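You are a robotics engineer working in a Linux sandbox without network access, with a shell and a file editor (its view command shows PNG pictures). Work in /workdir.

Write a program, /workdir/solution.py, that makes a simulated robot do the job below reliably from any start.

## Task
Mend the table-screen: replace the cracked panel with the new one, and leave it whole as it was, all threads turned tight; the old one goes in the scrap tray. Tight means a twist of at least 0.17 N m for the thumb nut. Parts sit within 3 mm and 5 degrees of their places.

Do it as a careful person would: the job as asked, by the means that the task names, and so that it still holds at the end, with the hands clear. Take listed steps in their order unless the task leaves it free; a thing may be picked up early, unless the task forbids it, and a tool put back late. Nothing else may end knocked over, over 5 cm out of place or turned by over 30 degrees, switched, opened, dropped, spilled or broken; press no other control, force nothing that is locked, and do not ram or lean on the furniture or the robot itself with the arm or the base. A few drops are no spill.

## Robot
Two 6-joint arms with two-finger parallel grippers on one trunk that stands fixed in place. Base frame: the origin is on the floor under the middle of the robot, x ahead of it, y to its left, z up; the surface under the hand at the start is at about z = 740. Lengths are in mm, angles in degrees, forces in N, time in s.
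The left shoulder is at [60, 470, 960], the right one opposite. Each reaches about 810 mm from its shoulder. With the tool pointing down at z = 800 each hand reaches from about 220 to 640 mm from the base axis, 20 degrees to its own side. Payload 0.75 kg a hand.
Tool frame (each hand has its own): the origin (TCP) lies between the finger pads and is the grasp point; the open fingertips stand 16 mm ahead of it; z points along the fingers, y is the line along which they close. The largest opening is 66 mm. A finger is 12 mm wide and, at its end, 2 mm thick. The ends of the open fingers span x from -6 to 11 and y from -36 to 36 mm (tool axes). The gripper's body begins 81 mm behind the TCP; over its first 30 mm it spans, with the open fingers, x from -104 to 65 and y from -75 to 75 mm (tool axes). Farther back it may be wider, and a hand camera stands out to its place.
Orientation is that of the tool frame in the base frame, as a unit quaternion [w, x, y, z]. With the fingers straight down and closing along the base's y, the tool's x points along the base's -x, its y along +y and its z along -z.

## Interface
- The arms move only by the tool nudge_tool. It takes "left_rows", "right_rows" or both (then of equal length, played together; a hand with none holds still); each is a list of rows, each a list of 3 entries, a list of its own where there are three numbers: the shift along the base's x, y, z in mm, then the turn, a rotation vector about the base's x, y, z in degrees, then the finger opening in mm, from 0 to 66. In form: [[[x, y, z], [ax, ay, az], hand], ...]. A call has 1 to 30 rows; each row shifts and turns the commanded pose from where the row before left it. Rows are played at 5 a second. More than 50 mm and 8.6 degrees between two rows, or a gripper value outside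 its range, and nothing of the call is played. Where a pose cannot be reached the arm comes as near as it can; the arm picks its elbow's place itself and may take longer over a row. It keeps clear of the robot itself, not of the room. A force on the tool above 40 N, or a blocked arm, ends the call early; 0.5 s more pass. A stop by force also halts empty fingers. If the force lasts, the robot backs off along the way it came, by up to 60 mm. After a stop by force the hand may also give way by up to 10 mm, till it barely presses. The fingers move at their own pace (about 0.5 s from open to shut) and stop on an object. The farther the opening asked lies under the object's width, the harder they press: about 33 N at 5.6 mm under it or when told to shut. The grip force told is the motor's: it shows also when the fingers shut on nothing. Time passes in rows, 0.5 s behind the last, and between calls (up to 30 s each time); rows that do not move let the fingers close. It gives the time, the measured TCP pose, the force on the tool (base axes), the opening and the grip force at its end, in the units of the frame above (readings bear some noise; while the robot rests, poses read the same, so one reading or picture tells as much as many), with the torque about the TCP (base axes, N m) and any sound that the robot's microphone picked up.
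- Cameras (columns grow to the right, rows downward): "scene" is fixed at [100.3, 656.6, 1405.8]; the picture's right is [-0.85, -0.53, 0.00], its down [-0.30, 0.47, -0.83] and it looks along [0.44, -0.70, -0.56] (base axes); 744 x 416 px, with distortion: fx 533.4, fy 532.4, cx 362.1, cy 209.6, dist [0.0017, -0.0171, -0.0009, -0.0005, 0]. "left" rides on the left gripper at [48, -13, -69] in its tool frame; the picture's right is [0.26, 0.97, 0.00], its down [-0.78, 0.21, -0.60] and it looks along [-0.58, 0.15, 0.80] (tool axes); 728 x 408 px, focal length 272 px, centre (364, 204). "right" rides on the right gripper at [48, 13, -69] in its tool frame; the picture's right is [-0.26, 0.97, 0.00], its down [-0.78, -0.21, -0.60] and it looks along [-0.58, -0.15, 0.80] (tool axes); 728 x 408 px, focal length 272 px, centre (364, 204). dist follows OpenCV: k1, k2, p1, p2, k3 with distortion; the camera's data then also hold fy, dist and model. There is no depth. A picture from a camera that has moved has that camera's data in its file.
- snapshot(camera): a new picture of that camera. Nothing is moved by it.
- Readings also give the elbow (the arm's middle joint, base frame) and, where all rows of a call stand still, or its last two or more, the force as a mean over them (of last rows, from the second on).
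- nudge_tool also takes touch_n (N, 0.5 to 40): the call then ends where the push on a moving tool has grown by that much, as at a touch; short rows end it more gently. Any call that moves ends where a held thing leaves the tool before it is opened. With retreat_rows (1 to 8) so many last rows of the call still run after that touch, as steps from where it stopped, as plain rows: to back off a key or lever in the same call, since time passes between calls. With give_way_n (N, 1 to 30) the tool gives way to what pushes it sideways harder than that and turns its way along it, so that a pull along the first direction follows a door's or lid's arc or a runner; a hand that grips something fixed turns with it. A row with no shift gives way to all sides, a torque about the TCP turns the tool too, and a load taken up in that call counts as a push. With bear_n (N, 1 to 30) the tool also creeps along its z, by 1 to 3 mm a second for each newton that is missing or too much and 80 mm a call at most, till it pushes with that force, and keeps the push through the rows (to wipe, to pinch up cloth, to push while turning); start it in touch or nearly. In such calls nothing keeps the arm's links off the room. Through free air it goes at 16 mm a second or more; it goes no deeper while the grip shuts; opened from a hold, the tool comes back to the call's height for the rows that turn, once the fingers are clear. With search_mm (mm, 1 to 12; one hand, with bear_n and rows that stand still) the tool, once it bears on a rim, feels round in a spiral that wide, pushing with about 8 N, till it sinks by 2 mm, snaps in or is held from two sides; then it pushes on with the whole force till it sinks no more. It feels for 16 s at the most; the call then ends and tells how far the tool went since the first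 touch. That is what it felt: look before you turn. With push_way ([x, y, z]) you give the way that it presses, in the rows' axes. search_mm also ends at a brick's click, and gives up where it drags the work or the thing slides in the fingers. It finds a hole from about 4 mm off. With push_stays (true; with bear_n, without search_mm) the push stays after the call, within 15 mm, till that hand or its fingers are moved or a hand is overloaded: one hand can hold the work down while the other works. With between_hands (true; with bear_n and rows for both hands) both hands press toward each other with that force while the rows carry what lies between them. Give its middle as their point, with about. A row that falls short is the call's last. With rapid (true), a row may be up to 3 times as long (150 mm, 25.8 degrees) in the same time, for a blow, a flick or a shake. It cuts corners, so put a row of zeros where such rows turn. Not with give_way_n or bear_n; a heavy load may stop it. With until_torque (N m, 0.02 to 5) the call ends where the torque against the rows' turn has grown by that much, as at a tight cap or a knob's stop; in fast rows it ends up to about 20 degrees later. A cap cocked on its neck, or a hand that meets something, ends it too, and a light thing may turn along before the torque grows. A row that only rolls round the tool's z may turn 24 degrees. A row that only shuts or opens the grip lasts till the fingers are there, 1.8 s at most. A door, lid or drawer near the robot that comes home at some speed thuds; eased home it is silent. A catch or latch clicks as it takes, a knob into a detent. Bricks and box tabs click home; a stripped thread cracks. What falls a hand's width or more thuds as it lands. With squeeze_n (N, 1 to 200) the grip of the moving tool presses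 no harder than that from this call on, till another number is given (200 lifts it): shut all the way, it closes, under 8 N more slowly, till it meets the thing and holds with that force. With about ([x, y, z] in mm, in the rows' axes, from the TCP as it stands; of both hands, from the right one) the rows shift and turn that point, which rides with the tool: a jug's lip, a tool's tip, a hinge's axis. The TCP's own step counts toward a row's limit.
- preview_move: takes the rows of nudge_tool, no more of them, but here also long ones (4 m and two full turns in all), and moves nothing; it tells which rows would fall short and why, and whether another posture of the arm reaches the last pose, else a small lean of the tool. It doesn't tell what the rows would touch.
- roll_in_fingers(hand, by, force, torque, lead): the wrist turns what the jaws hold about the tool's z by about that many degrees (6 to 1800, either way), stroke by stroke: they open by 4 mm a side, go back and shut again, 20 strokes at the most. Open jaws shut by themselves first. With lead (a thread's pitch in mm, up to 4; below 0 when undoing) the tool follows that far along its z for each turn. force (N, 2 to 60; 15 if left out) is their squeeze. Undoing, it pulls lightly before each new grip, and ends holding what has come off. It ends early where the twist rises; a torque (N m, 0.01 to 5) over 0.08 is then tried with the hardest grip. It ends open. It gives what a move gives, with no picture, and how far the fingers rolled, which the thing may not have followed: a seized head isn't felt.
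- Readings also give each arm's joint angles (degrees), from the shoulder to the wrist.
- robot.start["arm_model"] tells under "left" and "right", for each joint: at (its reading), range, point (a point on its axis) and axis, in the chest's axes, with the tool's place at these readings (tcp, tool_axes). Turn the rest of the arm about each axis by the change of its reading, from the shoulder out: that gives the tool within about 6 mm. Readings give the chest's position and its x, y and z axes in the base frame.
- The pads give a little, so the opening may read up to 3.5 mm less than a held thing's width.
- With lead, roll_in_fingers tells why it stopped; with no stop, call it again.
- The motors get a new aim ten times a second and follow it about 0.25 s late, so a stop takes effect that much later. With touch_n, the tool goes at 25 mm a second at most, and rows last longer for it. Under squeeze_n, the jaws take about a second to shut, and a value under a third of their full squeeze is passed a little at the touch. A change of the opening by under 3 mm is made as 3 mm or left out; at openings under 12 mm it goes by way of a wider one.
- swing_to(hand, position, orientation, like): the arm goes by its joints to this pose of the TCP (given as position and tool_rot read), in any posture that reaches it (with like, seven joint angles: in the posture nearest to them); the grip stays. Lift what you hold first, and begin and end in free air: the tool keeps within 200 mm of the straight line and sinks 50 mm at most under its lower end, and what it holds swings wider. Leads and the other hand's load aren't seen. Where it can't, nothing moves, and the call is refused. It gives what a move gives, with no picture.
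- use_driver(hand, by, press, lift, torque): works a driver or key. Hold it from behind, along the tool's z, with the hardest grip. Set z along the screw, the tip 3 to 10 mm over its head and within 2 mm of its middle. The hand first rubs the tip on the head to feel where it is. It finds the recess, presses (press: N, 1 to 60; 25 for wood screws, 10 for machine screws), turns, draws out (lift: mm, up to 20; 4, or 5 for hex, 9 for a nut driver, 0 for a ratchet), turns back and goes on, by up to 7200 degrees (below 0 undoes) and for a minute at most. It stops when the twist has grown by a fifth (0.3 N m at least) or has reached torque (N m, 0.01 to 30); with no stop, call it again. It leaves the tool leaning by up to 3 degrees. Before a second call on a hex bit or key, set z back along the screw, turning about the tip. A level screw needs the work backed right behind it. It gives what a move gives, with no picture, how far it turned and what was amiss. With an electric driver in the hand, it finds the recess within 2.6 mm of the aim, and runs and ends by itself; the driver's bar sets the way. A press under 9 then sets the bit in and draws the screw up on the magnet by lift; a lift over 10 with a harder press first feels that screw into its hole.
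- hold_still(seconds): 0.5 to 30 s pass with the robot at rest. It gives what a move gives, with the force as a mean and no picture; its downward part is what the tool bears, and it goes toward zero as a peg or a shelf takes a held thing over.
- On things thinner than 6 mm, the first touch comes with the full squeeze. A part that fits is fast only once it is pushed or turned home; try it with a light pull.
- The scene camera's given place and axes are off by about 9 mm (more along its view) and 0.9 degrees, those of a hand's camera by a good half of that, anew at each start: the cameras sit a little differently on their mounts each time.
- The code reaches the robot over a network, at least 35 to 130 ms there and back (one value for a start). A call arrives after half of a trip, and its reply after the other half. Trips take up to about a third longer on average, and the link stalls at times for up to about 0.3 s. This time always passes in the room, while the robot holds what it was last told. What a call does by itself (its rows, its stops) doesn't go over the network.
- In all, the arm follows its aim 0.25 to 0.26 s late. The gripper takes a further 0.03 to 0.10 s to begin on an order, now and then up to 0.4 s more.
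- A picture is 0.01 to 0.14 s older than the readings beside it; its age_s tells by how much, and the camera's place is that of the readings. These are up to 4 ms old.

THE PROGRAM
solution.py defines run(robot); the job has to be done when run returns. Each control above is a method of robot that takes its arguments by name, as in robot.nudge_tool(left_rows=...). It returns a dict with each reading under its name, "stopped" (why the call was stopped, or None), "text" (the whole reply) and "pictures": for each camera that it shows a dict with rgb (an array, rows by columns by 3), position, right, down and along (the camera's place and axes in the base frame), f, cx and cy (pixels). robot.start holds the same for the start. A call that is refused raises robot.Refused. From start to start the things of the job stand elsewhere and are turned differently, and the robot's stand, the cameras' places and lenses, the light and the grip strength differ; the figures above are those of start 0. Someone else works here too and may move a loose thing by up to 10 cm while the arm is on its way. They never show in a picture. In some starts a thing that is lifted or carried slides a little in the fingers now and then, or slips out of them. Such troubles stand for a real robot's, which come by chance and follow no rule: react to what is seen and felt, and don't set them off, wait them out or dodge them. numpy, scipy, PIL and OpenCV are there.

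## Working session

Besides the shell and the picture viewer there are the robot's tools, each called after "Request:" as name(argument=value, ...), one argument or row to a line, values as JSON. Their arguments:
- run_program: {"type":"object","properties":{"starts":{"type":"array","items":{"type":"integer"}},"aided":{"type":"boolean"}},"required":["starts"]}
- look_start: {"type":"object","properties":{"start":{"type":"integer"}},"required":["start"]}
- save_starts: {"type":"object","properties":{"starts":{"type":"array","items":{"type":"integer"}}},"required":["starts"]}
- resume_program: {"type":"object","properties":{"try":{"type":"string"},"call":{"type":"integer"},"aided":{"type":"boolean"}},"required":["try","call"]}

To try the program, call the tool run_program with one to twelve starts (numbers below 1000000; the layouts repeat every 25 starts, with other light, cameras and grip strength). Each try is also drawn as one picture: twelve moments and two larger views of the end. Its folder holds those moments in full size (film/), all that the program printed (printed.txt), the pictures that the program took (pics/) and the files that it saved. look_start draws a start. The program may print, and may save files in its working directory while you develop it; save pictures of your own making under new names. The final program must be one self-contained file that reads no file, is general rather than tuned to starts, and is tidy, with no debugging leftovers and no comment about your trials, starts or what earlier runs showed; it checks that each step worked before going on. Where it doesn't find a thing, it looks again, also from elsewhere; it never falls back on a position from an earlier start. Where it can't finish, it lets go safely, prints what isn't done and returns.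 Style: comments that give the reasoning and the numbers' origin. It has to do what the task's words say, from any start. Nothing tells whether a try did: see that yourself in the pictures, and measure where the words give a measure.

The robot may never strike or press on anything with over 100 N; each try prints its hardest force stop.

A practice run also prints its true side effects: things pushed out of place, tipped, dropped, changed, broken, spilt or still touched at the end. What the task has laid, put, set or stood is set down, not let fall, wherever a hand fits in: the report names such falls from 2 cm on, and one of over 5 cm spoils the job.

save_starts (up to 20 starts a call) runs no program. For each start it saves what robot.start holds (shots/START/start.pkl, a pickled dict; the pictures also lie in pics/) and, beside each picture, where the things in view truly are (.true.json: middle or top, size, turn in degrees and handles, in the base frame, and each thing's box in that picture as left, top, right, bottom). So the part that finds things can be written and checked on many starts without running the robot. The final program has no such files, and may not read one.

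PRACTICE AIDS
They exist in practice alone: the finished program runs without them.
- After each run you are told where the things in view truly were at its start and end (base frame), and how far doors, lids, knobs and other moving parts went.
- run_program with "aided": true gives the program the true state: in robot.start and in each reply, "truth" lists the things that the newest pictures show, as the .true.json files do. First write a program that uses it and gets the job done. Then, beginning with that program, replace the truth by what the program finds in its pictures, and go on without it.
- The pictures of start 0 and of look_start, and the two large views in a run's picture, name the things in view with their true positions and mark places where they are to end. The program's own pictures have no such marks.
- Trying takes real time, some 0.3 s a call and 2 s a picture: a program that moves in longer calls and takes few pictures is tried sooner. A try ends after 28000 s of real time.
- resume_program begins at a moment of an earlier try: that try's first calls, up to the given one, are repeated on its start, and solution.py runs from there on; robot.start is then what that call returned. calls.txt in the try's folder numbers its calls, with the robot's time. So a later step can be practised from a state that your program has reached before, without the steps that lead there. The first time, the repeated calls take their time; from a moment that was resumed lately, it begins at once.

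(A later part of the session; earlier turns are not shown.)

```bash
cd /workdir; wc -l src/*.py dev/*.py; cat src/a_base.py src/b_shapes.py
```

```text
    80 src/a_base.py
   164 src/b_shapes.py
   240 src/c_camera.py
   310 src/d_arm.py
   358 src/e_scene.py
   266 src/f_work.py
   693 src/g_job.py
    27 dev/arm.py
     9 dev/axes.py
    31 dev/ba.py
     8 dev/calls.py
    29 dev/casts.py
    23 dev/col.py
     9 dev/common.py
    11 dev/crop.py
    30 dev/e1.py
    14 dev/e2.py
    13 dev/e3.py
    20 dev/e4.py
    12 dev/e5.py
    17 dev/e6.py
    25 dev/e7.py
    22 dev/e8.py
    14 dev/e9.py
     5 dev/ed.py
    29 dev/findtest.py
   104 dev/fing.py
    32 dev/fric.py
    20 dev/fric2.py
    10 dev/grid.py
    15 dev/guesstest.py
    70 dev/harness.py
    12 dev/lags.py
    14 dev/lay.py
    16 dev/lib.py
     8 dev/mont.py
    10 dev/paints.py
    34 dev/pix.py
    17 dev/pixplot.py
    29 dev/plantest.py
    10 dev/plantest2.py
    13 dev/plantest3.py
    14 dev/refit.py
    23 dev/roll.py
     4 dev/sheet.py
     9 dev/showfit.py
    53 dev/stand.py
    39 dev/stats.py
    20 dev/t1.py
    30 dev/top.py
    87 dev/v0.py
    53 dev/xlib.py
    15 dev/zoom.py
  3220 total
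from contextlib import suppress
from functools import lru_cache
from itertools import product

import cv2
import numpy as np
from scipy.ndimage import map_coordinates
from scipy.spatial.transform import Rotation

# Lengths are in mm and angles in degrees. A pose is a 4 x 4 matrix. A twist is a small change
# of pose: three turns, then three shifts.
RAD = np.pi / 180
UP = np.array([0.0, 0.0, 1.0])
DOWN = np.diag([-1.0, 1.0, -1.0])  # fingers straight down, closing along the base's y
inv = np.linalg.inv
norm = np.linalg.norm


class Trouble(Exception):
    """A step that did not work; the text says what was seen or felt."""


def turn(vector):
    return Rotation.from_rotvec(vector, degrees=True).as_matrix()


def turn_of(matrix):
    return Rotation.from_matrix(matrix).as_rotvec(degrees=True)


def pose(place=(0, 0, 0), axes=None):
    out = np.eye(4)
    out[:3, 3] = place
    if axes is not None:
        out[:3, :3] = axes
    return out


def upright(x, y, z, yaw):
    return pose((x, y, z), turn(UP * yaw))


def yaw_of(frame):
    return np.degrees(np.arctan2(frame[1, 0], frame[0, 0]))


def tilt_of(frame):
    return np.degrees(np.arccos(min(1.0, abs(frame[2, 2]))))


def shifted(frame, by):
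    return pose(by) @ frame


def apply(frame, points):
    return np.asarray(points, float) @ frame[:3, :3].T + frame[:3, 3]


def between(start, end):
    """The twist from one pose to another, in base axes, about the poses' own origin."""
    return np.r_[turn_of(end[:3, :3] @ start[:3, :3].T), end[:3, 3] - start[:3, 3]]


def twisted(frame, twist):
    """The pose after a twist that is given in its own axes."""
    return frame @ pose(twist[3:], turn(twist[:3]))


def carry(frame):
    """The matrix that restates a twist in the frame's own axes as one of its parent frame."""
    out = np.zeros((6, 6))
    out[:3, :3] = out[3:, 3:] = frame[:3, :3]
    out[3:, :3] = np.cross(frame[:3, 3], frame[:3, :3].T).T * RAD
    return out


def wrap(angle, period=360.0):
    return (angle + period / 2) % period - period / 2


# ---------------------------------------------------------------------------------------------
# Shapes. Each thing is a few convex prisms, sized from close pictures of it.
# ---------------------------------------------------------------------------------------------
NOTHING, GREEN, CREAM, BRASS, BLACK, WOOD, OTHER, STRIPE, PINK = range(9)

TABLE = 740.0
TABLE_FRONT = 210.0  # the robot's own stand reaches about this far
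STUD_Y = 88.0       # the studs stand this far either side of the screen's middle
BASE_TOP = 20.0     # heights above the table: the foot of the panel,
POST_TOP = 140.0    # the posts' ends, on which the rail lies,
RAIL_TOP = 152.0    # the rail's top, on which the nuts bear,
STUD_TOP = 165.0    # and the tips of the studs
NUT_HIGH = 15.0
PANEL_HALF, PANEL_HIGH = 80.5, 118.0
HOLDER_FLOOR = 8.0  # the new panel stands this high in its holder
TRAY_FLOOR, TRAY_RIM = 4.0, 30.0


class Prism:
    """A convex outline drawn out along one axis, with sample points on its edges and faces."""

    def __init__(self, outline, span, paint, axis=2, trust=1.0):
        outline = np.asarray(outline, float)
        following = np.roll(outline, -1, 0)
        if np.sum(outline[:, 0] * following[:, 1] - outline[:, 1] * following[:, 0]) < 0:
            outline = outline[::-1]
        n = len(outline)
        side = np.roll(outline, -1, 0) - outline
        outward = np.c_[side[:, 1], -side[:, 0]] / norm(side, axis=1)[:, None]
        low, high = sorted(span)
        self.corners = np.roll(np.r_[np.c_[outline, np.full(n, low)],
                                     np.c_[outline, np.full(n, high)]], axis + 1, 1)
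        self.normals = np.roll(np.r_[np.c_[outward, np.zeros(n)], [[0, 0, -1], [0, 0, 1]]],
                               axis + 1, 1)
        self.levels = np.r_[(outward * outline).sum(1), -low, high]
        self.paint, self.trust = paint, trust
        self.middle = self.corners.mean(0)
        self.radius = norm(self.corners - self.middle, axis=1).max()
        # An edge is two corners and the two faces that meet in it; it gets a point every 4 mm.
        i = np.arange(n)
        j = (i + 1) % n
        edges = np.r_[np.c_[i, j, i, np.full(n, n)], np.c_[i + n, j + n, i, np.full(n, n + 1)],
                      np.c_[j, j + n, i, j]]
        points, steps, faces = [], [], []
        for a, b, *pair in edges:
            along = self.corners[b] - self.corners[a]
            count = max(1, round(norm(along) / 4))
            points += [self.corners[a] + along * (k + 0.5) / count for k in range(count)]
            steps += [along / count] * count
            faces += [pair] * count
        self.points, self.steps, self.faces = np.array(points), np.array(steps), np.array(faces)

    def patches(self, random):
        """Random points on the faces, about one to 150 mm2, and their normals times their areas."""
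        n = len(self.corners) // 2
        i = np.arange(n)
        j = (i + 1) % n
        triangles = np.r_[np.c_[i, j, j + n, i], np.c_[i, i + n, j + n, i],
                          np.c_[0 * i, i, j, 0 * i + n], np.c_[0 * i + n, i + n, j + n, 0 * i + n + 1]]
        corners = self.corners[triangles[:, :3]]
        areas = norm(np.cross(corners[:, 1] - corners[:, 0], corners[:, 2] - corners[:, 0]), axis=1) / 2
        count = int(np.clip(areas.sum() / 150, 40, 250))
        pick = np.searchsorted(np.cumsum(areas), (np.arange(count) + 0.5) / count * areas.sum())
        points = np.einsum("nk,nkd->nd", random.dirichlet([1, 1, 1], count), corners[pick])
        return points, self.normals[triangles[pick, 3]] * areas.sum() / count

    def gap(self, points):
        """How far points (in the prism's frame) lie outside; never more than the true gap."""
        return (points @ self.normals.T - self.levels).max(-1)


def box(x, y, z, paint, trust=1.0):
    return Prism([(x[0], y[0]), (x[1], y[0]), (x[1], y[1]), (x[0], y[1])], z, paint, 2, trust)


def disc(y, radius, z, paint, trust=1.0, sides=32):
    angle = np.arange(sides) * 2 * np.pi / sides
    return Prism(np.c_[radius * np.cos(angle), y + radius * np.sin(angle)], z, paint, 2, trust)


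def stand_shape():
    # The base's edges are rounded and its long sides are beaded, so its outline counts less.
    parts = [box((-40.1, 40.1), (-108.9, 108.9), (3, 17), GREEN, 0.4),
             box((-37, 37), (-106, 106), (0, BASE_TOP), GREEN, 0),
             box((-42, 42), (-105, 105), (7, 13), OTHER, 0)]
    height = (BASE_TOP, POST_TOP)
    for side in (1, -1):
        cheek = (side * 73.3, side * 81.5)
        parts += [box((-10.7, 10.7), (side * 81.5, side * 97.7), height, GREEN),
                  box((-10.7, -3.6), cheek, height, GREEN), box((3.6, 10.7), cheek, height, GREEN),
                  disc(side * STUD_Y, 3, (POST_TOP, STUD_TOP), OTHER, 0, 8)]
    return parts


def rail_shape():
    angle = np.linspace(0, np.pi, 17)
    crest = np.c_[48 * np.cos(angle), 12 + 16.8 * np.sin(angle)]
    return [box((-11.8, 11.8), (-103.8, 103.8), (0.1, 11.9), GREEN),
            Prism(crest, (-5.2, 5.2), GREEN, 0, 0.4)]


def nut_shape():
    # The twelve-sided head, 25 mm over its corners, is taken as round; a collar lies under it.
    return [disc(0, 12.2, (4.5, NUT_HIGH), BRASS), disc(0, 7.9, (0, 4.5), BRASS, 0.5, 16)]


def panel_shape():
    return [box((-3, 3), (-PANEL_HALF, PANEL_HALF), (0, PANEL_HIGH), CREAM)]


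def flower_shape(side):
    """The eight petals painted on one face of a panel. They tell it from the leaflet's paper."""
    half = np.array([(11.6, 0.7), (18, 3.5), (24, 5.2), (31, 6.0), (37, 5.5), (42, 3.8), (45, 1.2)])
    petal = np.r_[half, half[::-1] * [1, -1]]
    return [Prism(petal @ turn(UP * angle)[:2, :2] + [0, PANEL_HIGH / 2], (side * 3, side * 3.02), PINK, 0, 0.25)
            for angle in range(0, 360, 45)]


FLOWERS = {side: flower_shape(side) for side in (1, -1)}
# Seen from right above, a panel's face may look like the table or like the panel's top; only the
# top's other edge is sure to show.
PANEL_FROM_ABOVE = [box((-3, 3), (-PANEL_HALF, PANEL_HALF), (PANEL_HIGH - 0.2, PANEL_HIGH), STRIPE),
                    box((-2.9, 2.9), (0.1 - PANEL_HALF, PANEL_HALF - 0.1), (0, PANEL_HIGH - 0.2), OTHER, 0)]


def holder_shape():
    """The slotted holder, in the frame of the panel that stands in it."""
    return [box((-35, 35), (-50, 50), (-HOLDER_FLOOR, 0), WOOD, 0),
            box((-20, 20), (-50, 50), (0, 30 - HOLDER_FLOOR), WOOD, 0)]


def tray_shape():
    """220 x 170 mm, long side along x, with rounded corners."""
    outline = [(sx * x, sy * y) for sx, sy, order in ((1, 1, 1), (-1, 1, -1), (-1, -1, 1), (1, -1, -1))
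               for x, y in ((110, 74), (107, 82), (99, 85))[::order]]
    walls = [box((-98, 98), (side * 81, side * 84.5), (1, TRAY_RIM - 0.5), BLACK, 0) for side in (1, -1)]
    walls += [box((side * 106, side * 109.5), (-73, 73), (1, TRAY_RIM - 0.5), BLACK, 0) for side in (1, -1)]
    return [Prism(outline, (0, TRAY_RIM), BLACK, 2, 0.3)] + walls


def leaflet_shape():
    """The room that is left to the leaflet, which leans back behind the screen (screen's frame)."""
    return [Prism([(0, 52), (280, 200), (280, 260), (0, 260)], (-150, 330), NOTHING, 1, 0)]


PLATFORM = box((0, 160), (-400, 400), (780, 880), OTHER, 0)  # the front of what bears the arms


@lru_cache
def gripper_shape(opening):
    """The fingers, the camera, the body and the wrist of a gripper, in its tool frame."""
    parts = [box((-104, 65), (-75, 75), (-111, -81), OTHER, 0),
             box((-104, 80), (-80, 80), (-150, -111), OTHER, 0),
             box((-50, 50), (-50, 50), (-240, -150), OTHER, 0),
             box((30, 75), (-40, 40), (-81, -58), OTHER, 0)]
    for side in (1, -1):
        inner = side * opening / 2
        parts += [Prism([(16, -2), (16, 9), (0, 12), (0, -8)], (inner, inner + side * 9), OTHER, 1, 0),
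                  Prism([(0, -8), (0, 12), (-27, 18), (-27, -17)], (inner, inner + side * 21), OTHER, 1, 0),
                  Prism([(-27, -17), (-27, 18), (-42, 24), (-81, 24), (-81, -35)],
                        (inner + side * 3, inner + side * 45), OTHER, 1, 0)]
    return parts
```

```bash
cd /workdir; cat src/c_camera.py src/d_arm.py
```

```text
# ---------------------------------------------------------------------------------------------
# Pictures
# ---------------------------------------------------------------------------------------------
# The three straight edges that a finger shows to its own hand's camera (outer, inner and tip),
# in tool axes for the finger on the +y side of a shut gripper. They were triangulated from
# pictures at several openings. Behind them: which side of each edge is the finger.
FINGER_EDGES = np.array([[[8.56, 2.21, 15], [16.71, 19.36, -25]],
                         [[-1.15, -0.14, 15], [-23.32, 6.07, -45]],
                         [[7.5, -0.04, 15.34], [-1.0, -0.21, 14.96]]])
FINGER_SIDES = np.array([1, -1, -1])
FINGER_HULLS = [np.array([[8.6, 2.2, 15.3], [8.6, 0, 15.3], [-1.2, -0.2, 15.3], [-1.2, 2.2, 15.3],
                          [-27, 7, -55], [17.5, 21, -29], [17.5, 4.5, -29], [-27, 33, -55]]),
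                np.array([[17.5, 21, -29], [17.5, 4.5, -29], [-27, 7, -55], [24, 6, -42],
                          [24, 27, -42], [24, 6, -58], [24, 45, -52], [-27, 45, -62],
                          [-27, 7, -75], [10, 7, -70]])]
TIP = 15.5  # the fingertips' way ahead of the TCP


def finger(points, side, opening):
    return (points + [0, opening / 2, 0]) * [1, side, 1]


def sample(image, pixels):
    return map_coordinates(image, [pixels[..., 1], pixels[..., 0]], order=1, mode="nearest")


def ramp(value, zero, one):
    return np.clip((value - zero) / (one - zero), 0, 1)


class Camera:
    """A hand's camera: its lens, and its mount (its pose in the tool frame)."""

    def __init__(self, picture, tool):
        axes = Rotation.from_matrix(np.c_[picture["right"], picture["down"], picture["along"]])
        self.told = inv(tool) @ pose(picture["position"], axes.as_matrix())
        self.mount = self.told
        self.f = picture["f"]
        self.centre = np.array([picture["cx"], picture["cy"]]) - 0.5
        self.size = np.array(picture["rgb"].shape[1::-1])
        self.table = self.table_colour(picture["rgb"], tool)

    def table_colour(self, rgb, tool):
        """The colour in which this camera shows the wooden table, from a picture of its middle."""
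        x, y = np.mgrid[290:430:5.0, -150:300:5.0].reshape(2, -1)
        pixels = self.pixel(apply(inv(tool @ self.mount), np.c_[x, y, np.full_like(x, TABLE)]))
        column, row = np.int32(pixels[((pixels > 0) & (pixels < self.size - 1)).all(1)]).T
        colours = (cv2.GaussianBlur(rgb.astype(np.float32), (0, 0), 2) + 6)[row, column]
        # Wood is 1.1 to 1.3 times as red as green, and 1.6 to 2.1 times as red as blue.
        return np.median(colours[(colours[:, :1] > colours[:, 1:] * [1.03, 1.4]).all(1)], 0)

    def pixel(self, points):
        return points[..., :2] / np.maximum(points[..., 2:], 1.0) * self.f + self.centre

    def ray(self, pixels):
        return np.c_[(pixels - self.centre) / self.f, np.ones(len(pixels))]

    def slope(self, points, normals):
        """How far a point's image moves along the normal for a twist in the camera's frame."""
        depth = points[:, 2:]
        pull = self.f / depth * np.c_[normals, -(normals * points[:, :2]).sum(1) / depth[:, 0]]
        return np.c_[np.cross(points, pull) * RAD, pull]

    def finger_mask(self, opening):
        mask = np.zeros(self.size[::-1], np.uint8)
        for side in (1, -1):
            for hull in FINGER_HULLS:
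                points = apply(inv(self.mount), finger(hull, side, opening))
                points[:, 2] = np.maximum(points[:, 2], 6)
                cv2.fillConvexPoly(mask, cv2.convexHull(np.int32(self.pixel(points))), 1)
        return cv2.dilate(mask, cv2.getStructuringElement(cv2.MORPH_ELLIPSE, (9, 9)))

    def _finger_points(self, mount, opening):
        """Points on the fingers' edges (camera frame), with the image normals that point out."""
        points, normals = [], []
        for side in (1, -1):
            for edge, inside, count in zip(FINGER_EDGES, FINGER_SIDES, (30, 30, 8)):
                a, b = apply(inv(mount), finger(edge, side, opening))
                along = self.pixel(b) - self.pixel(a)
                points.append(a + (b - a) * np.linspace(0.06, 0.9, count)[:, None])
                normals.append(np.tile(along[::-1] * [1, -1] * inside * side / norm(along), (count, 1)))
        return np.concatenate(points), np.concatenate(normals)

    def calibrate(self, shots):
        """Find the true mount from pictures (rgb, opening) of the hand's own open fingers."""
        greys = [(cv2.GaussianBlur(rgb.astype(np.float32).mean(2), (0, 0), 0.6), opening)
                 for rgb, opening in shots]
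        # The mount is off by some 5 mm, most along the view: first try all shifts to 3 times that.
        across = np.arange(-11, 11.1, 1.0)
        shifts = np.stack(np.meshgrid(across, across, np.arange(-18, 18.1, 2)), -1).reshape(-1, 3)
        score = 0
        for grey, opening in greys:
            points, normals = (part[::3] for part in self._finger_points(self.told, opening))
            dark = np.minimum(cv2.GaussianBlur(grey, (0, 0), 1), 110)
            at = self.pixel(points - shifts[:, None])
            score = score + (sample(dark, at + 3 * normals) - sample(dark, at - 3 * normals)).sum(1)
        off = np.r_[0, 0, 0, shifts[score.argmax()]]
        prior = np.diag(1 / np.array([0.35, 0.35, 0.35, 4, 4, 6]) ** 2)
        for reach in (6, 4, 3, 2, 2, 2):
            hessian, gradient, misses = prior.copy(), prior @ off, []
            for grey, opening in greys:
                points, normals = self._finger_points(twisted(self.told, off), opening)
                steps = np.arange(-reach - 2, reach + 2.1, 0.25)
                profile = sample(grey, self.pixel(points)[:, None] + steps[:, None] * normals[:, None])
                rise = np.gradient(profile, axis=1) * 4
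                peak = rise[:, 8:-8].argmax(1) + 8
                rows, window = np.arange(len(points))[:, None], peak[:, None] + np.arange(-5, 6)
                top = rise[rows, window]
                weight = np.maximum(top - 0.4 * top[:, 5:6], 0) + 1e-9
                miss = (weight * steps[window]).sum(1) / weight.sum(1)
                good = (top[:, 5] > 8) & (profile[rows[:, 0], peak - 8] < 95)
                slope = self.slope(points, normals)
                trust = good / (0.4 ** 2 + (2 * miss / reach) ** 2 * 0.64)
                hessian += slope.T @ (slope * trust[:, None])
                gradient += slope.T @ (trust * miss)
                misses.append(np.where(good, np.abs(miss), 9))
            off = off - np.linalg.solve(hessian, gradient)
        self.mount = twisted(self.told, off)
        return np.mean(np.concatenate(misses) < 0.6)


class Shot:
    """One picture, with how much each pixel looks like each paint (0 to 1)."""

    def __init__(self, camera, rgb, opening):
        self.camera = camera
        self.rgb = rgb.astype(np.float32)
        self.mask = camera.finger_mask(opening)
        soft = cv2.GaussianBlur(self.rgb, (0, 0), 0.8) + 6
        # Colours are taken against the table's, as a = log green/red and b = log green/blue. So
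        # measured, (a, b) is (0.34, 0) for the green paint, (-0.04, 0.35) for brass, (0.17, -0.35)
        # for paper and the black tray, (0.1, -0.08) for a panel in the shade, (0.15, -0.22) for
        # one in the light, and (-0.25, -0.3) for its petals.
        red, light, blue = np.moveaxis(np.log(soft / camera.table), 2, 0)
        a, b = light - red, light - blue
        plain = ramp(a - 0.1 * np.maximum(light, 0), 0.025, 0.06) * ramp(b, 0.13, 0.05)
        petal = ramp(a + b, -0.14, -0.2) * ramp(a, -0.38, -0.32)
        cream = (np.maximum(plain, petal) * ramp(a, 0.28, 0.21) * ramp(b - a / 3, -0.35, -0.31)
                 * ramp(light, -1.25, -0.95))
        # The panel's top edge is often overexposed to white. So is paper, but that is wide.
        white = np.float32(ramp(soft.min(2), 185, 215))
        white -= 0.45 * cv2.morphologyEx(white, cv2.MORPH_OPEN, np.ones((21, 21), np.uint8))
        # Where the lamp is mirrored in a nut, its top is bright yellow or white: a bright patch
        # that borders on brass is brass too.
        brass = np.float32(ramp(a + b, 0.09, 0.19) * ramp(a, 0.24, 0.17))
        bright = np.float32(ramp((soft / soft.max((0, 1)))[..., :2].min(2), 0.8, 0.88))
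        glare = cv2.dilate(cv2.erode(brass, np.ones((3, 3), np.uint8)), np.ones((9, 9), np.uint8))
        for _ in range(45):
            glare = np.minimum(cv2.dilate(glare, np.ones((3, 3), np.uint8)), bright)
        # A panel's top, up to 30 px wide, has 1.5 times the blue of the table or the holder beside it.
        stripe = cv2.morphologyEx(np.float32(blue), cv2.MORPH_TOPHAT, np.ones((35, 35), np.uint8))
        self.paint = {
            STRIPE: ramp(stripe, 0.15, 0.4) * ramp(blue, 0.0, 0.25),
            PINK: ramp(a, 0.02, -0.08) * ramp(b, -0.06, -0.14),
            GREEN: ramp(a, 0.21, 0.29) * ramp(b, -0.24, -0.15),
            CREAM: np.maximum(cream, white),
            BRASS: np.maximum(brass, glare),
            BLACK: (ramp(np.hypot(a - 0.16, b + 0.33) - 0.15 * ramp(light, -0.7, -1.1), 0.22, 0.12)
                    * ramp(light, -0.05, -0.3)),
            WOOD: ramp(np.abs(a + 0.02), 0.14, 0.09) * ramp(np.abs(b), 0.24, 0.18)}

    def free(self, pixels, border=4):
        """Which pixels lie in the picture and aren't behind the hand's own fingers."""
        inside = ((pixels > border) & (pixels < self.camera.size - 1 - border)).all(-1)
        at = np.int32(np.where(inside[..., None], pixels + 0.5, 0))
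        return inside & (self.mask[at[..., 1], at[..., 0]] == 0)

    def find_edges(self, outline, reach):
        """For each outline point, the way (pixels, outward) to its paint's edge, and if found."""
        steps = np.arange(-reach - 2.5, reach + 2.6, 0.5)
        line = outline.pixels[:, None] + steps[:, None] * outline.normals[:, None]
        along = outline.normals[:, None, ::-1] * [-1, 1]
        colour = sum(np.stack([sample(self.rgb[..., c], line + k * along) for c in range(3)], -1)
                     for k in (-1, 0, 1)) / 3
        like = np.zeros(line.shape[:2])
        for paint in np.unique(outline.paint):
            these = outline.paint == paint
            like[these] = sample(self.paint[paint], line[these])
        # The paint says which edge is meant; the colour's half-way point says where it lies.
        drop = (like[:, :-10] + like[:, 2:-8] - like[:, 8:-2] - like[:, 10:]) / 2 * outline.sign[:, None]
        # The leaflet and its drawings, or a nut's shadow, may have the same paint: there any edge may do.
        mimicked = np.isin(outline.paint, (CREAM, GREEN, BRASS))[:, None]
        drop = np.maximum(drop, 0.4 * mimicked * (np.minimum(like[:, :-10], like[:, 2:-8]) > 0.3))
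        change = norm(colour[:, 2:] - colour[:, :-2], axis=2)[:, 4:-4]
        steps = steps[5:-5]
        best = (np.clip(drop, 0, 1) ** 2 * np.sqrt(change) * np.exp(-(steps / reach) ** 2 / 4)).argmax(1)
        rows = np.arange(len(best))
        window = colour[rows[:, None], best[:, None] + np.arange(11)]
        contrast = window[:, -2:].mean(1) - window[:, :2].mean(1)
        rise = np.diff((window * contrast[:, None]).sum(2), axis=1)
        weight = np.maximum(rise - 0.35 * rise.max(1, keepdims=True), 0) + 1e-9
        way = steps[best] + (weight * (np.arange(10) - 4.5) / 2).sum(1) / weight.sum(1)
        return way, (drop[rows, best] > 0.35) & (norm(contrast, axis=1) > 12)


def first_hit(solids, rays):
    """Depth and index of the first solid (prism, pose in the camera's frame) on each ray."""
    depth, index = np.full(len(rays), np.inf), np.full(len(rays), -1)
    for k, (prism, frame) in enumerate(solids):
        normals = prism.normals @ frame[:3, :3].T
        facing = rays @ normals.T
        facing[np.abs(facing) < 1e-9] = 1e-9
        cut = (prism.levels + normals @ frame[:3, 3]) / facing
        enter = np.where(facing < 0, cut, 0).max(1)
        hit = (enter > 0) & (enter < np.where(facing > 0, cut, np.inf).min(1)) & (enter < depth)
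        depth[hit], index[hit] = enter[hit], k
    return depth, index


class Outline:
    """The points of some solids' outlines at which a change of paint ought to be seen."""

    def __init__(self, shot, solids, wanted):
        camera, rows = shot.camera, [np.zeros((0, 7))]
        for k in wanted:
            prism, frame = solids[k]
            front = prism.levels + prism.normals @ frame[:3, :3].T @ frame[:3, 3] < 0
            rim = front[prism.faces[:, 0]] != front[prism.faces[:, 1]]
            points, steps = apply(frame, prism.points[rim]), prism.steps[rim] @ frame[:3, :3].T
            plane = np.cross(points, steps)
            plane *= -np.sign(plane @ apply(frame, prism.middle))[:, None]
            length = norm(camera.pixel(points + steps) - camera.pixel(points), axis=1)
            rows.append(np.c_[points, plane[:, :2] / (norm(plane[:, :2], axis=1)[:, None] + 1e-9),
                              prism.trust * np.minimum(1, length / 5), np.full(len(points), k)])
        rows = np.concatenate(rows)
        rows = rows[(rows[:, 2] > 20) & (rows[:, 5] > 0.03) & shot.free(camera.pixel(rows[:, :3]))]
        pixels, normals, solid = camera.pixel(rows[:, :3]), rows[:, 3:5], rows[:, 6].astype(int)
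        paints = np.array([prism.paint for prism, _ in solids] + [NOTHING])
        (_, inner), (_, edge), (beyond, outer), (_, farther) = (
            first_hit(solids, camera.ray(pixels + way * normals)) for way in (-3, -0.3, 0.5, 3))
        own, other = paints[solid], paints[outer]
        keep = ((edge == solid) & (paints[inner] == own) & (other != own) & (other != OTHER)
                & (paints[farther] == other) & (beyond > rows[:, 2] - 2.5))
        self.points, self.pixels, self.normals = rows[keep, :3], pixels[keep], normals[keep]
        self.weight, self.solid = rows[keep, 5], solid[keep]
        # Green is the surest paint, so an edge against green is sought as the start of green.
        self.paint = np.where(other == GREEN, GREEN, own)[keep]
        self.sign = np.where(other == GREEN, -1, 1)[keep]


# ---------------------------------------------------------------------------------------------
# Arms
# ---------------------------------------------------------------------------------------------
JOINTS = [0, 1, 3, 4, 5, 6]  # of the seven that are read; the third is fixed
# From shoulder to wrist is 606 mm with the elbow straight. The last 13 mm take 24 degrees of
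# the elbow, where the arm is no longer to be steered finely.
REACH = 593.0


class Friction:
    """How far each joint stops short of its aim: a sag by its load, and friction against its way.

    The lag is the sum of five terms, each with a factor that a Kalman filter learns: the load,
    the way, the way times the load, and two more that hold only near the present posture.
    """
    HALF = np.array([0.17, 0.75, 0.4, 0.2, 0.2, 0.22])  # usual friction, in degrees of lag

    def __init__(self):
        self.factors = np.zeros((6, 5))
        self.factors[:, 1] = self.HALF
        self.factors[1:3, 0] = 0.6
        self.cov = np.array([np.diag(np.square(half * np.array([1, 0.4, 0.3, 0.3, 0.1]))) for half in self.HALF])

    @staticmethod
    def terms(load, way):
        return np.c_[load, way, way * np.abs(load), np.ones(6), way]

    def lag(self, load, way):
        return (self.terms(load, way) * self.factors).sum(1)

    def forget(self, travel):
        """What holds near one posture fades over some 20 degrees of travel."""
        kept = np.exp(-travel / 20)
        fade = np.array([1, 1, 1, kept, kept])
        self.factors *= fade
        self.cov *= np.outer(fade, fade)
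        self.cov += (1.01 - kept ** 2) * self.HALF[:, None, None] ** 2 * np.diag([0, 0, 0, 0.2, 0.1]) ** 2

    def learn(self, load, way, lag, moved):
        terms = self.terms(load, way)
        miss = np.clip(lag - self.lag(load, way), -1, 1)
        for j in np.flatnonzero(way):
            if abs(moved[j]) < 0.01:
                miss[j] += 0.15 * way[j] * self.HALF[j]  # it has not moved: the friction is still higher
            gain = self.cov[j] @ terms[j] / (terms[j] @ self.cov[j] @ terms[j] + 0.1 ** 2)
            self.factors[j] += gain * miss[j]
            self.cov[j] -= np.outer(gain, terms[j] @ self.cov[j])


class Arm:
    """One arm. Joint readings are off by constant offsets, which the Scene learns from pictures.

    Each joint also stops short of its aim by its friction, up to a degree (8 mm at the hand).
    The arm keeps track of its aim and of that lag both ways, and aims beyond by just as much.
    """

    def __init__(self, robot, name):
        start = robot.start
        model = start["arm_model"][name]
        chest = pose(start["chest position"], np.array(start["chest axes"]).T)
        self.robot, self.name = robot, name
        self.side = 1 if name == "left" else -1
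        self.axes = np.array(model["axis"])[JOINTS] @ chest[:3, :3].T
        self.axes /= norm(self.axes, axis=1)[:, None]
        self.pivots = apply(chest, np.array(model["point"])[JOINTS])
        self.at = np.array(model["at"])[JOINTS]
        self.limits = np.array(model["range"])[JOINTS]
        self.rest = chest @ pose(model["tcp"], Rotation.from_matrix(np.array(model["tool_axes"]).T).as_matrix())
        self.shoulder = self.pivots[1]
        self.hand_length = norm(self.rest[:3, 3] - self.pivots[4])
        self.spin = np.sign(self.axes[5] @ self.rest[:3, 2])  # the last joint's way about the tool's z
        self.offsets = np.zeros(6)
        self.slack = np.eye(4)  # what the offsets leave unexplained at this posture
        self.travel = 0.0       # joint travel since the last picture
        self.read(start)
        self.camera = Camera(start["pictures"][name], self.forward(self.q)[0])
        self.opening = 66.0
        self.friction = Friction()
        self.aim, self.command = self.q.copy(), self.forward(self.q)[0]

    # -- geometry --

    def forward(self, q):
        """The tool's pose at these joint angles, and its twist for a degree of each joint."""
        frame, axes, pivots = np.eye(4), [], []
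        for axis, pivot, spin in zip(self.axes, self.pivots, turn(self.axes * (q - self.at)[:, None])):
            axes.append(frame[:3, :3] @ axis)
            pivots.append(frame[:3, :3] @ pivot + frame[:3, 3])
            frame = frame @ pose(pivot - spin @ pivot, spin)
        tool = frame @ self.rest
        return tool, np.r_[np.array(axes).T, np.cross(axes, tool[:3, 3] - np.array(pivots)).T * RAD]

    def stretch(self, tool):
        return norm(tool[:3, 3] - self.hand_length * tool[:3, 2] - self.shoulder)

    def solve(self, tool, seed):
        """The joint angles nearest to the seed that give this pose, or None."""
        if self.stretch(tool) > REACH + 10:
            return None
        q = np.array(seed, float)
        scale = np.array([4, 4, 4, 1, 1, 1.0])
        for _ in range(60):
            now, slopes = self.forward(q)
            miss = between(now, tool) * scale
            if norm(miss) < 0.01:
                return q
            slopes = slopes * scale[:, None]
            step = np.linalg.solve(slopes.T @ slopes + 0.01 * np.eye(6), slopes.T @ miss)
            q += step * min(1, 15 / np.abs(step).max())
        return None

    def posture(self, tool, seed=None):
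        """Joint readings that put the tool truly there, clear of the joints' limits, or None."""
        if seed is None:
            # Elbow up and wrist bent down, with the waist turned to the wrist.
            wrist = tool[:3, 3] - self.hand_length * tool[:3, 2] - self.shoulder
            waist = np.degrees(np.arctan2(wrist[1], wrist[0])) * self.axes[0, 2]
            seed = [waist, 20, 70, 0, 80, 0]
            seed[5] = np.clip(between(self.forward(seed)[0], tool)[:3] @ tool[:3, 2] * self.spin, -150, 150)
        q = self.solve(tool @ inv(self.slack), seed + self.offsets)
        if q is None:
            return None
        q -= self.offsets
        if abs(q[5]) > 180:
            q[5] = wrap(q[5])
        inside = (q > self.limits[:, 0] + 2).all() and (q < self.limits[:, 1] - 2).all()
        return q if inside else None

    def tool_at(self, q):
        return self.forward(q + self.offsets)[0] @ self.slack

    def world(self):
        return self.tool_at(self.q)

    def read(self, reply):
        def get(key):
            return np.array(reply[self.name + "_" + key], float)
        # Angles are told to 0.1 degree, the place to 0.1 mm: together they are finer than either.
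        told = pose(get("position"), Rotation.from_quat(np.roll(get("tool_rot"), -1)).as_matrix())
        q = get("joint angles")[JOINTS]
        tool, slopes = self.forward(q)
        weight = np.array([0.25, 0.25, 0.25, 0.1, 0.1, 0.1])
        q += np.linalg.solve(slopes.T @ (slopes * weight[:, None]) + np.eye(6),
                             slopes.T @ (weight * between(tool, told)))
        if hasattr(self, "q"):
            self.travel += norm((q - self.q) * [1, 1, 1, 1, 1, 0.3])
        self.q = q
        self.width, self.squeeze = float(get("grip_width")), float(get("grasp_force"))
        self.twist = float(get("torque") @ told[:3, 2])

    # -- motion --

    def loads(self, q):
        """Gravity's torque on each joint, as a share of about the most that it can be."""
        tool, slopes = self.forward(q)
        sink = slopes[5] / RAD + np.cross(slopes[:3].T, -0.6 * self.hand_length * tool[:3, 2])[:, 2]
        return sink / [530, 530, 300, 80, 80, 80]

    def row_to(self, aim, opening):
        """The row that takes the command to this aim. The robot rounds shifts to 0.1 mm."""
        step = between(self.command, self.forward(aim)[0])
        shift, spin = np.round(step[3:], 1), np.round(step[:3], 2)
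        self.command = pose(self.command[:3, 3] + shift, turn(spin) @ self.command[:3, :3])
        self.aim, self.opening = np.array(aim), opening
        return [shift.tolist(), spin.tolist(), float(opening)]

    def send(self, aims, opening=None, **options):
        """Play joint aims, one a row."""
        opening = self.opening if opening is None else opening
        aims = [part for last, aim in zip([self.aim] + aims, aims) for part in self.split(last, aim)]
        for k in range(0, len(aims), 30):
            rows = [self.row_to(aim, opening) for aim in aims[k:k + 30]]
            reply = self.robot.nudge_tool(**{self.name + "_rows": rows}, **options)
            self.read(reply)
            if reply["stopped"]:
                # A stop leaves the robot's aim unknown; a swing to where the arm is sets it anew.
                self.swing(self.at_ease())
                raise Trouble(f"the {self.name} arm was {reply['stopped']}")

    def swing(self, q):
        """Go to these joint readings by swing_to, which makes the robot's aim known."""
        told = self.forward(q)[0]
        quaternion = np.roll(Rotation.from_matrix(told[:3, :3]).as_quat(), 1)
        self.read(self.robot.swing_to(hand=self.name, position=told[:3, 3].tolist(),
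                                      orientation=quaternion.tolist(), like=np.insert(q, 2, 0).tolist()))
        self.aim, self.command = np.array(q), told

    def follow(self, path, learn=True, ease=True):
        """Go through these joint readings, one a row. Then ease the joints, or else keep pushing."""
        before = self.q.copy()
        steps = np.diff([before] + list(path), axis=0)
        # A joint that has under 0.04 degrees to go (0.3 mm at the hand) is left alone.
        live = np.abs(np.array(path) - before).max(0) > 0.04
        way, aims = np.zeros(6), []
        for k, q in enumerate(path):
            ahead = steps[k:k + 2].sum(0)
            way = np.where(live & (np.abs(ahead) > 0.003), np.sign(ahead), way)
            lag = self.friction.lag(self.loads(q), way)
            if k == 0 and len(path) > 1:
                aims.append(before + lag)  # the first row only takes up the friction
            aims.append(q + lag)
        pull, load = aims[-1], self.loads(path[-1])
        aims += [pull, path[-1] + self.friction.lag(load, 0 * way) if ease else pull]
        self.send(aims)
        if np.abs(self.q - path[-1]).max() > 6:
            self.swing(self.at_ease())
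            raise Trouble(f"the {self.name} arm fell short")
        self.friction.forget(norm(self.q - before))
        if learn:
            self.friction.learn(load, way, pull - self.q, self.q - before)

    def split(self, start, aim):
        """Aims that lead on to this one by steps within a row's 50 mm and 8.6 degrees."""
        step = between(self.forward(start)[0], self.forward(aim)[0])
        only_rolls = norm((aim - start)[:5]) < 1e-6
        if norm(step[:3]) < (23.5 if only_rolls else 8.5) and norm(step[3:]) < 49:
            return [aim]
        middle = (start + aim) / 2
        return self.split(start, middle) + self.split(middle, aim)

    @staticmethod
    def paced(count):
        """Fractions of the way for so many full rows, with a gentle start and end."""
        pace = np.array([1.0] if count <= 1 else [0.5] + [1.0] * (count - 1) + [0.5, 0.2])
        return np.cumsum(pace) / pace.sum()

    def straight(self, start, goal, speed):
        """The tool's poses, one a row, on a straight line (speed in mm/s)."""
        step = between(start, goal)
        count = int(np.ceil(5 * max(norm(step[3:]) / speed, norm(step[:3]) / 30)))
        return [pose(start[:3, 3] + part * step[3:], turn(part * step[:3]) @ start[:3, :3])
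                for part in self.paced(count)]

    def trace(self, tools, q):
        """The postures that lead on from this one through these poses without a jump, or None."""
        path = [q]
        for tool in tools:
            path.append(self.posture(tool, path[-1]))
            if path[-1] is None or np.abs(path[-1] - path[-2]).max() > 60:
                return None
        return path[1:]

    def smooth(self, stops):
        """If straight lines through these poses keep well off the joints' limits and a straight wrist."""
        q = self.posture(stops[0])
        tools = [tool for start, goal in zip(stops, stops[1:]) for tool in self.straight(start, goal, 150)]
        path = None if q is None else self.trace(tools, q)
        return path is not None and all(q[4] > 20 and (np.abs(q - self.limits.T) > 8).all() for q in path)

    def line(self, goal, speed=100.0, **manner):
        path = self.trace(self.straight(self.world(), goal, speed), self.q)
        if path is None:
            raise Trouble(f"the {self.name} arm can't reach {np.round(goal[:3, 3])}")
        self.follow(path, **manner)

    def touch_down(self, goal, beyond):
        """Lower the tool by short steps toward a pose till it is held up. False if it sinks this far past.

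        Friction hides a light touch from the force reading, but the soft arm simply stays behind.
        Friction alone may hold a step up too, so a stall well above the goal has to come twice.
        """
        # Near its shoulder the arm is stiffer, and the steps are shorter.
        step, stalls = min(5, norm((goal[:3, 3] - self.shoulder)[:2]) / 80), 0
        while True:
            height = self.world()[2, 3] - goal[2, 3]
            if height < -beyond or stalls > (height > 2):
                return height >= -beyond
            self.line(shifted(goal, UP * (height - step * (1 + 0.4 * stalls))), 25, learn=False)
            stalls = stalls + 1 if self.world()[2, 3] - goal[2, 3] > height - 0.3 * step else 0

    def joint_path(self, start, stop, speed=200.0):
        """Rows from one posture to another by the joints, which keeps them inside their limits."""
        here = self.tool_at(start)
        step = between(here, self.tool_at(stop))
        rows = max(5 * norm(step[3:]) / speed, norm(step[:3]) / 7.5, np.abs(stop - start).max() / 7.5)
        path = []
        for part in self.paced(int(np.ceil(rows))):
            q = start + (stop - start) * part
            # Where the hand doesn't turn, it is mostly close to something, and goes straight.
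            straight = None if norm(step[:3]) > 1 else self.posture(shifted(here, part * step[3:]), q)
            path.append(q if straight is None else straight)
        return path

    def settle(self, goal, within=0.8, tries=3):
        """Correct till the tool is at the goal. Returns how far off it stays.

        A small move ends about 1 mm from its aim, by chance, so it is simply made again.
        """
        for k in range(tries + 1):
            miss = between(self.world(), goal)
            off = max(norm(miss[3:] * [1, 1, 0.6]), 1.2 * norm(miss[:3]))
            if off < within or k == tries:
                return off
            self.line(goal, 30)

    def at_ease(self):
        """The aim at which the joints stay where they are, and push on nothing."""
        return self.q + self.friction.lag(self.loads(self.q), np.zeros(6))

    def relax(self):
        self.send([self.at_ease()])

    def grip(self, opening, force=None):
        self.send([self.aim], opening, **({} if force is None else {"squeeze_n": force}))

    def roll(self, to):
        """Turn the last joint alone, so that friction holds the rest of the arm where it is."""
        start, by = self.aim.copy(), to - self.aim[5]
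        count = max(1, int(np.ceil(abs(by) / 23)))
        self.send([start + [0, 0, 0, 0, 0, by * (k + 1) / count] for k in range(count)])
```

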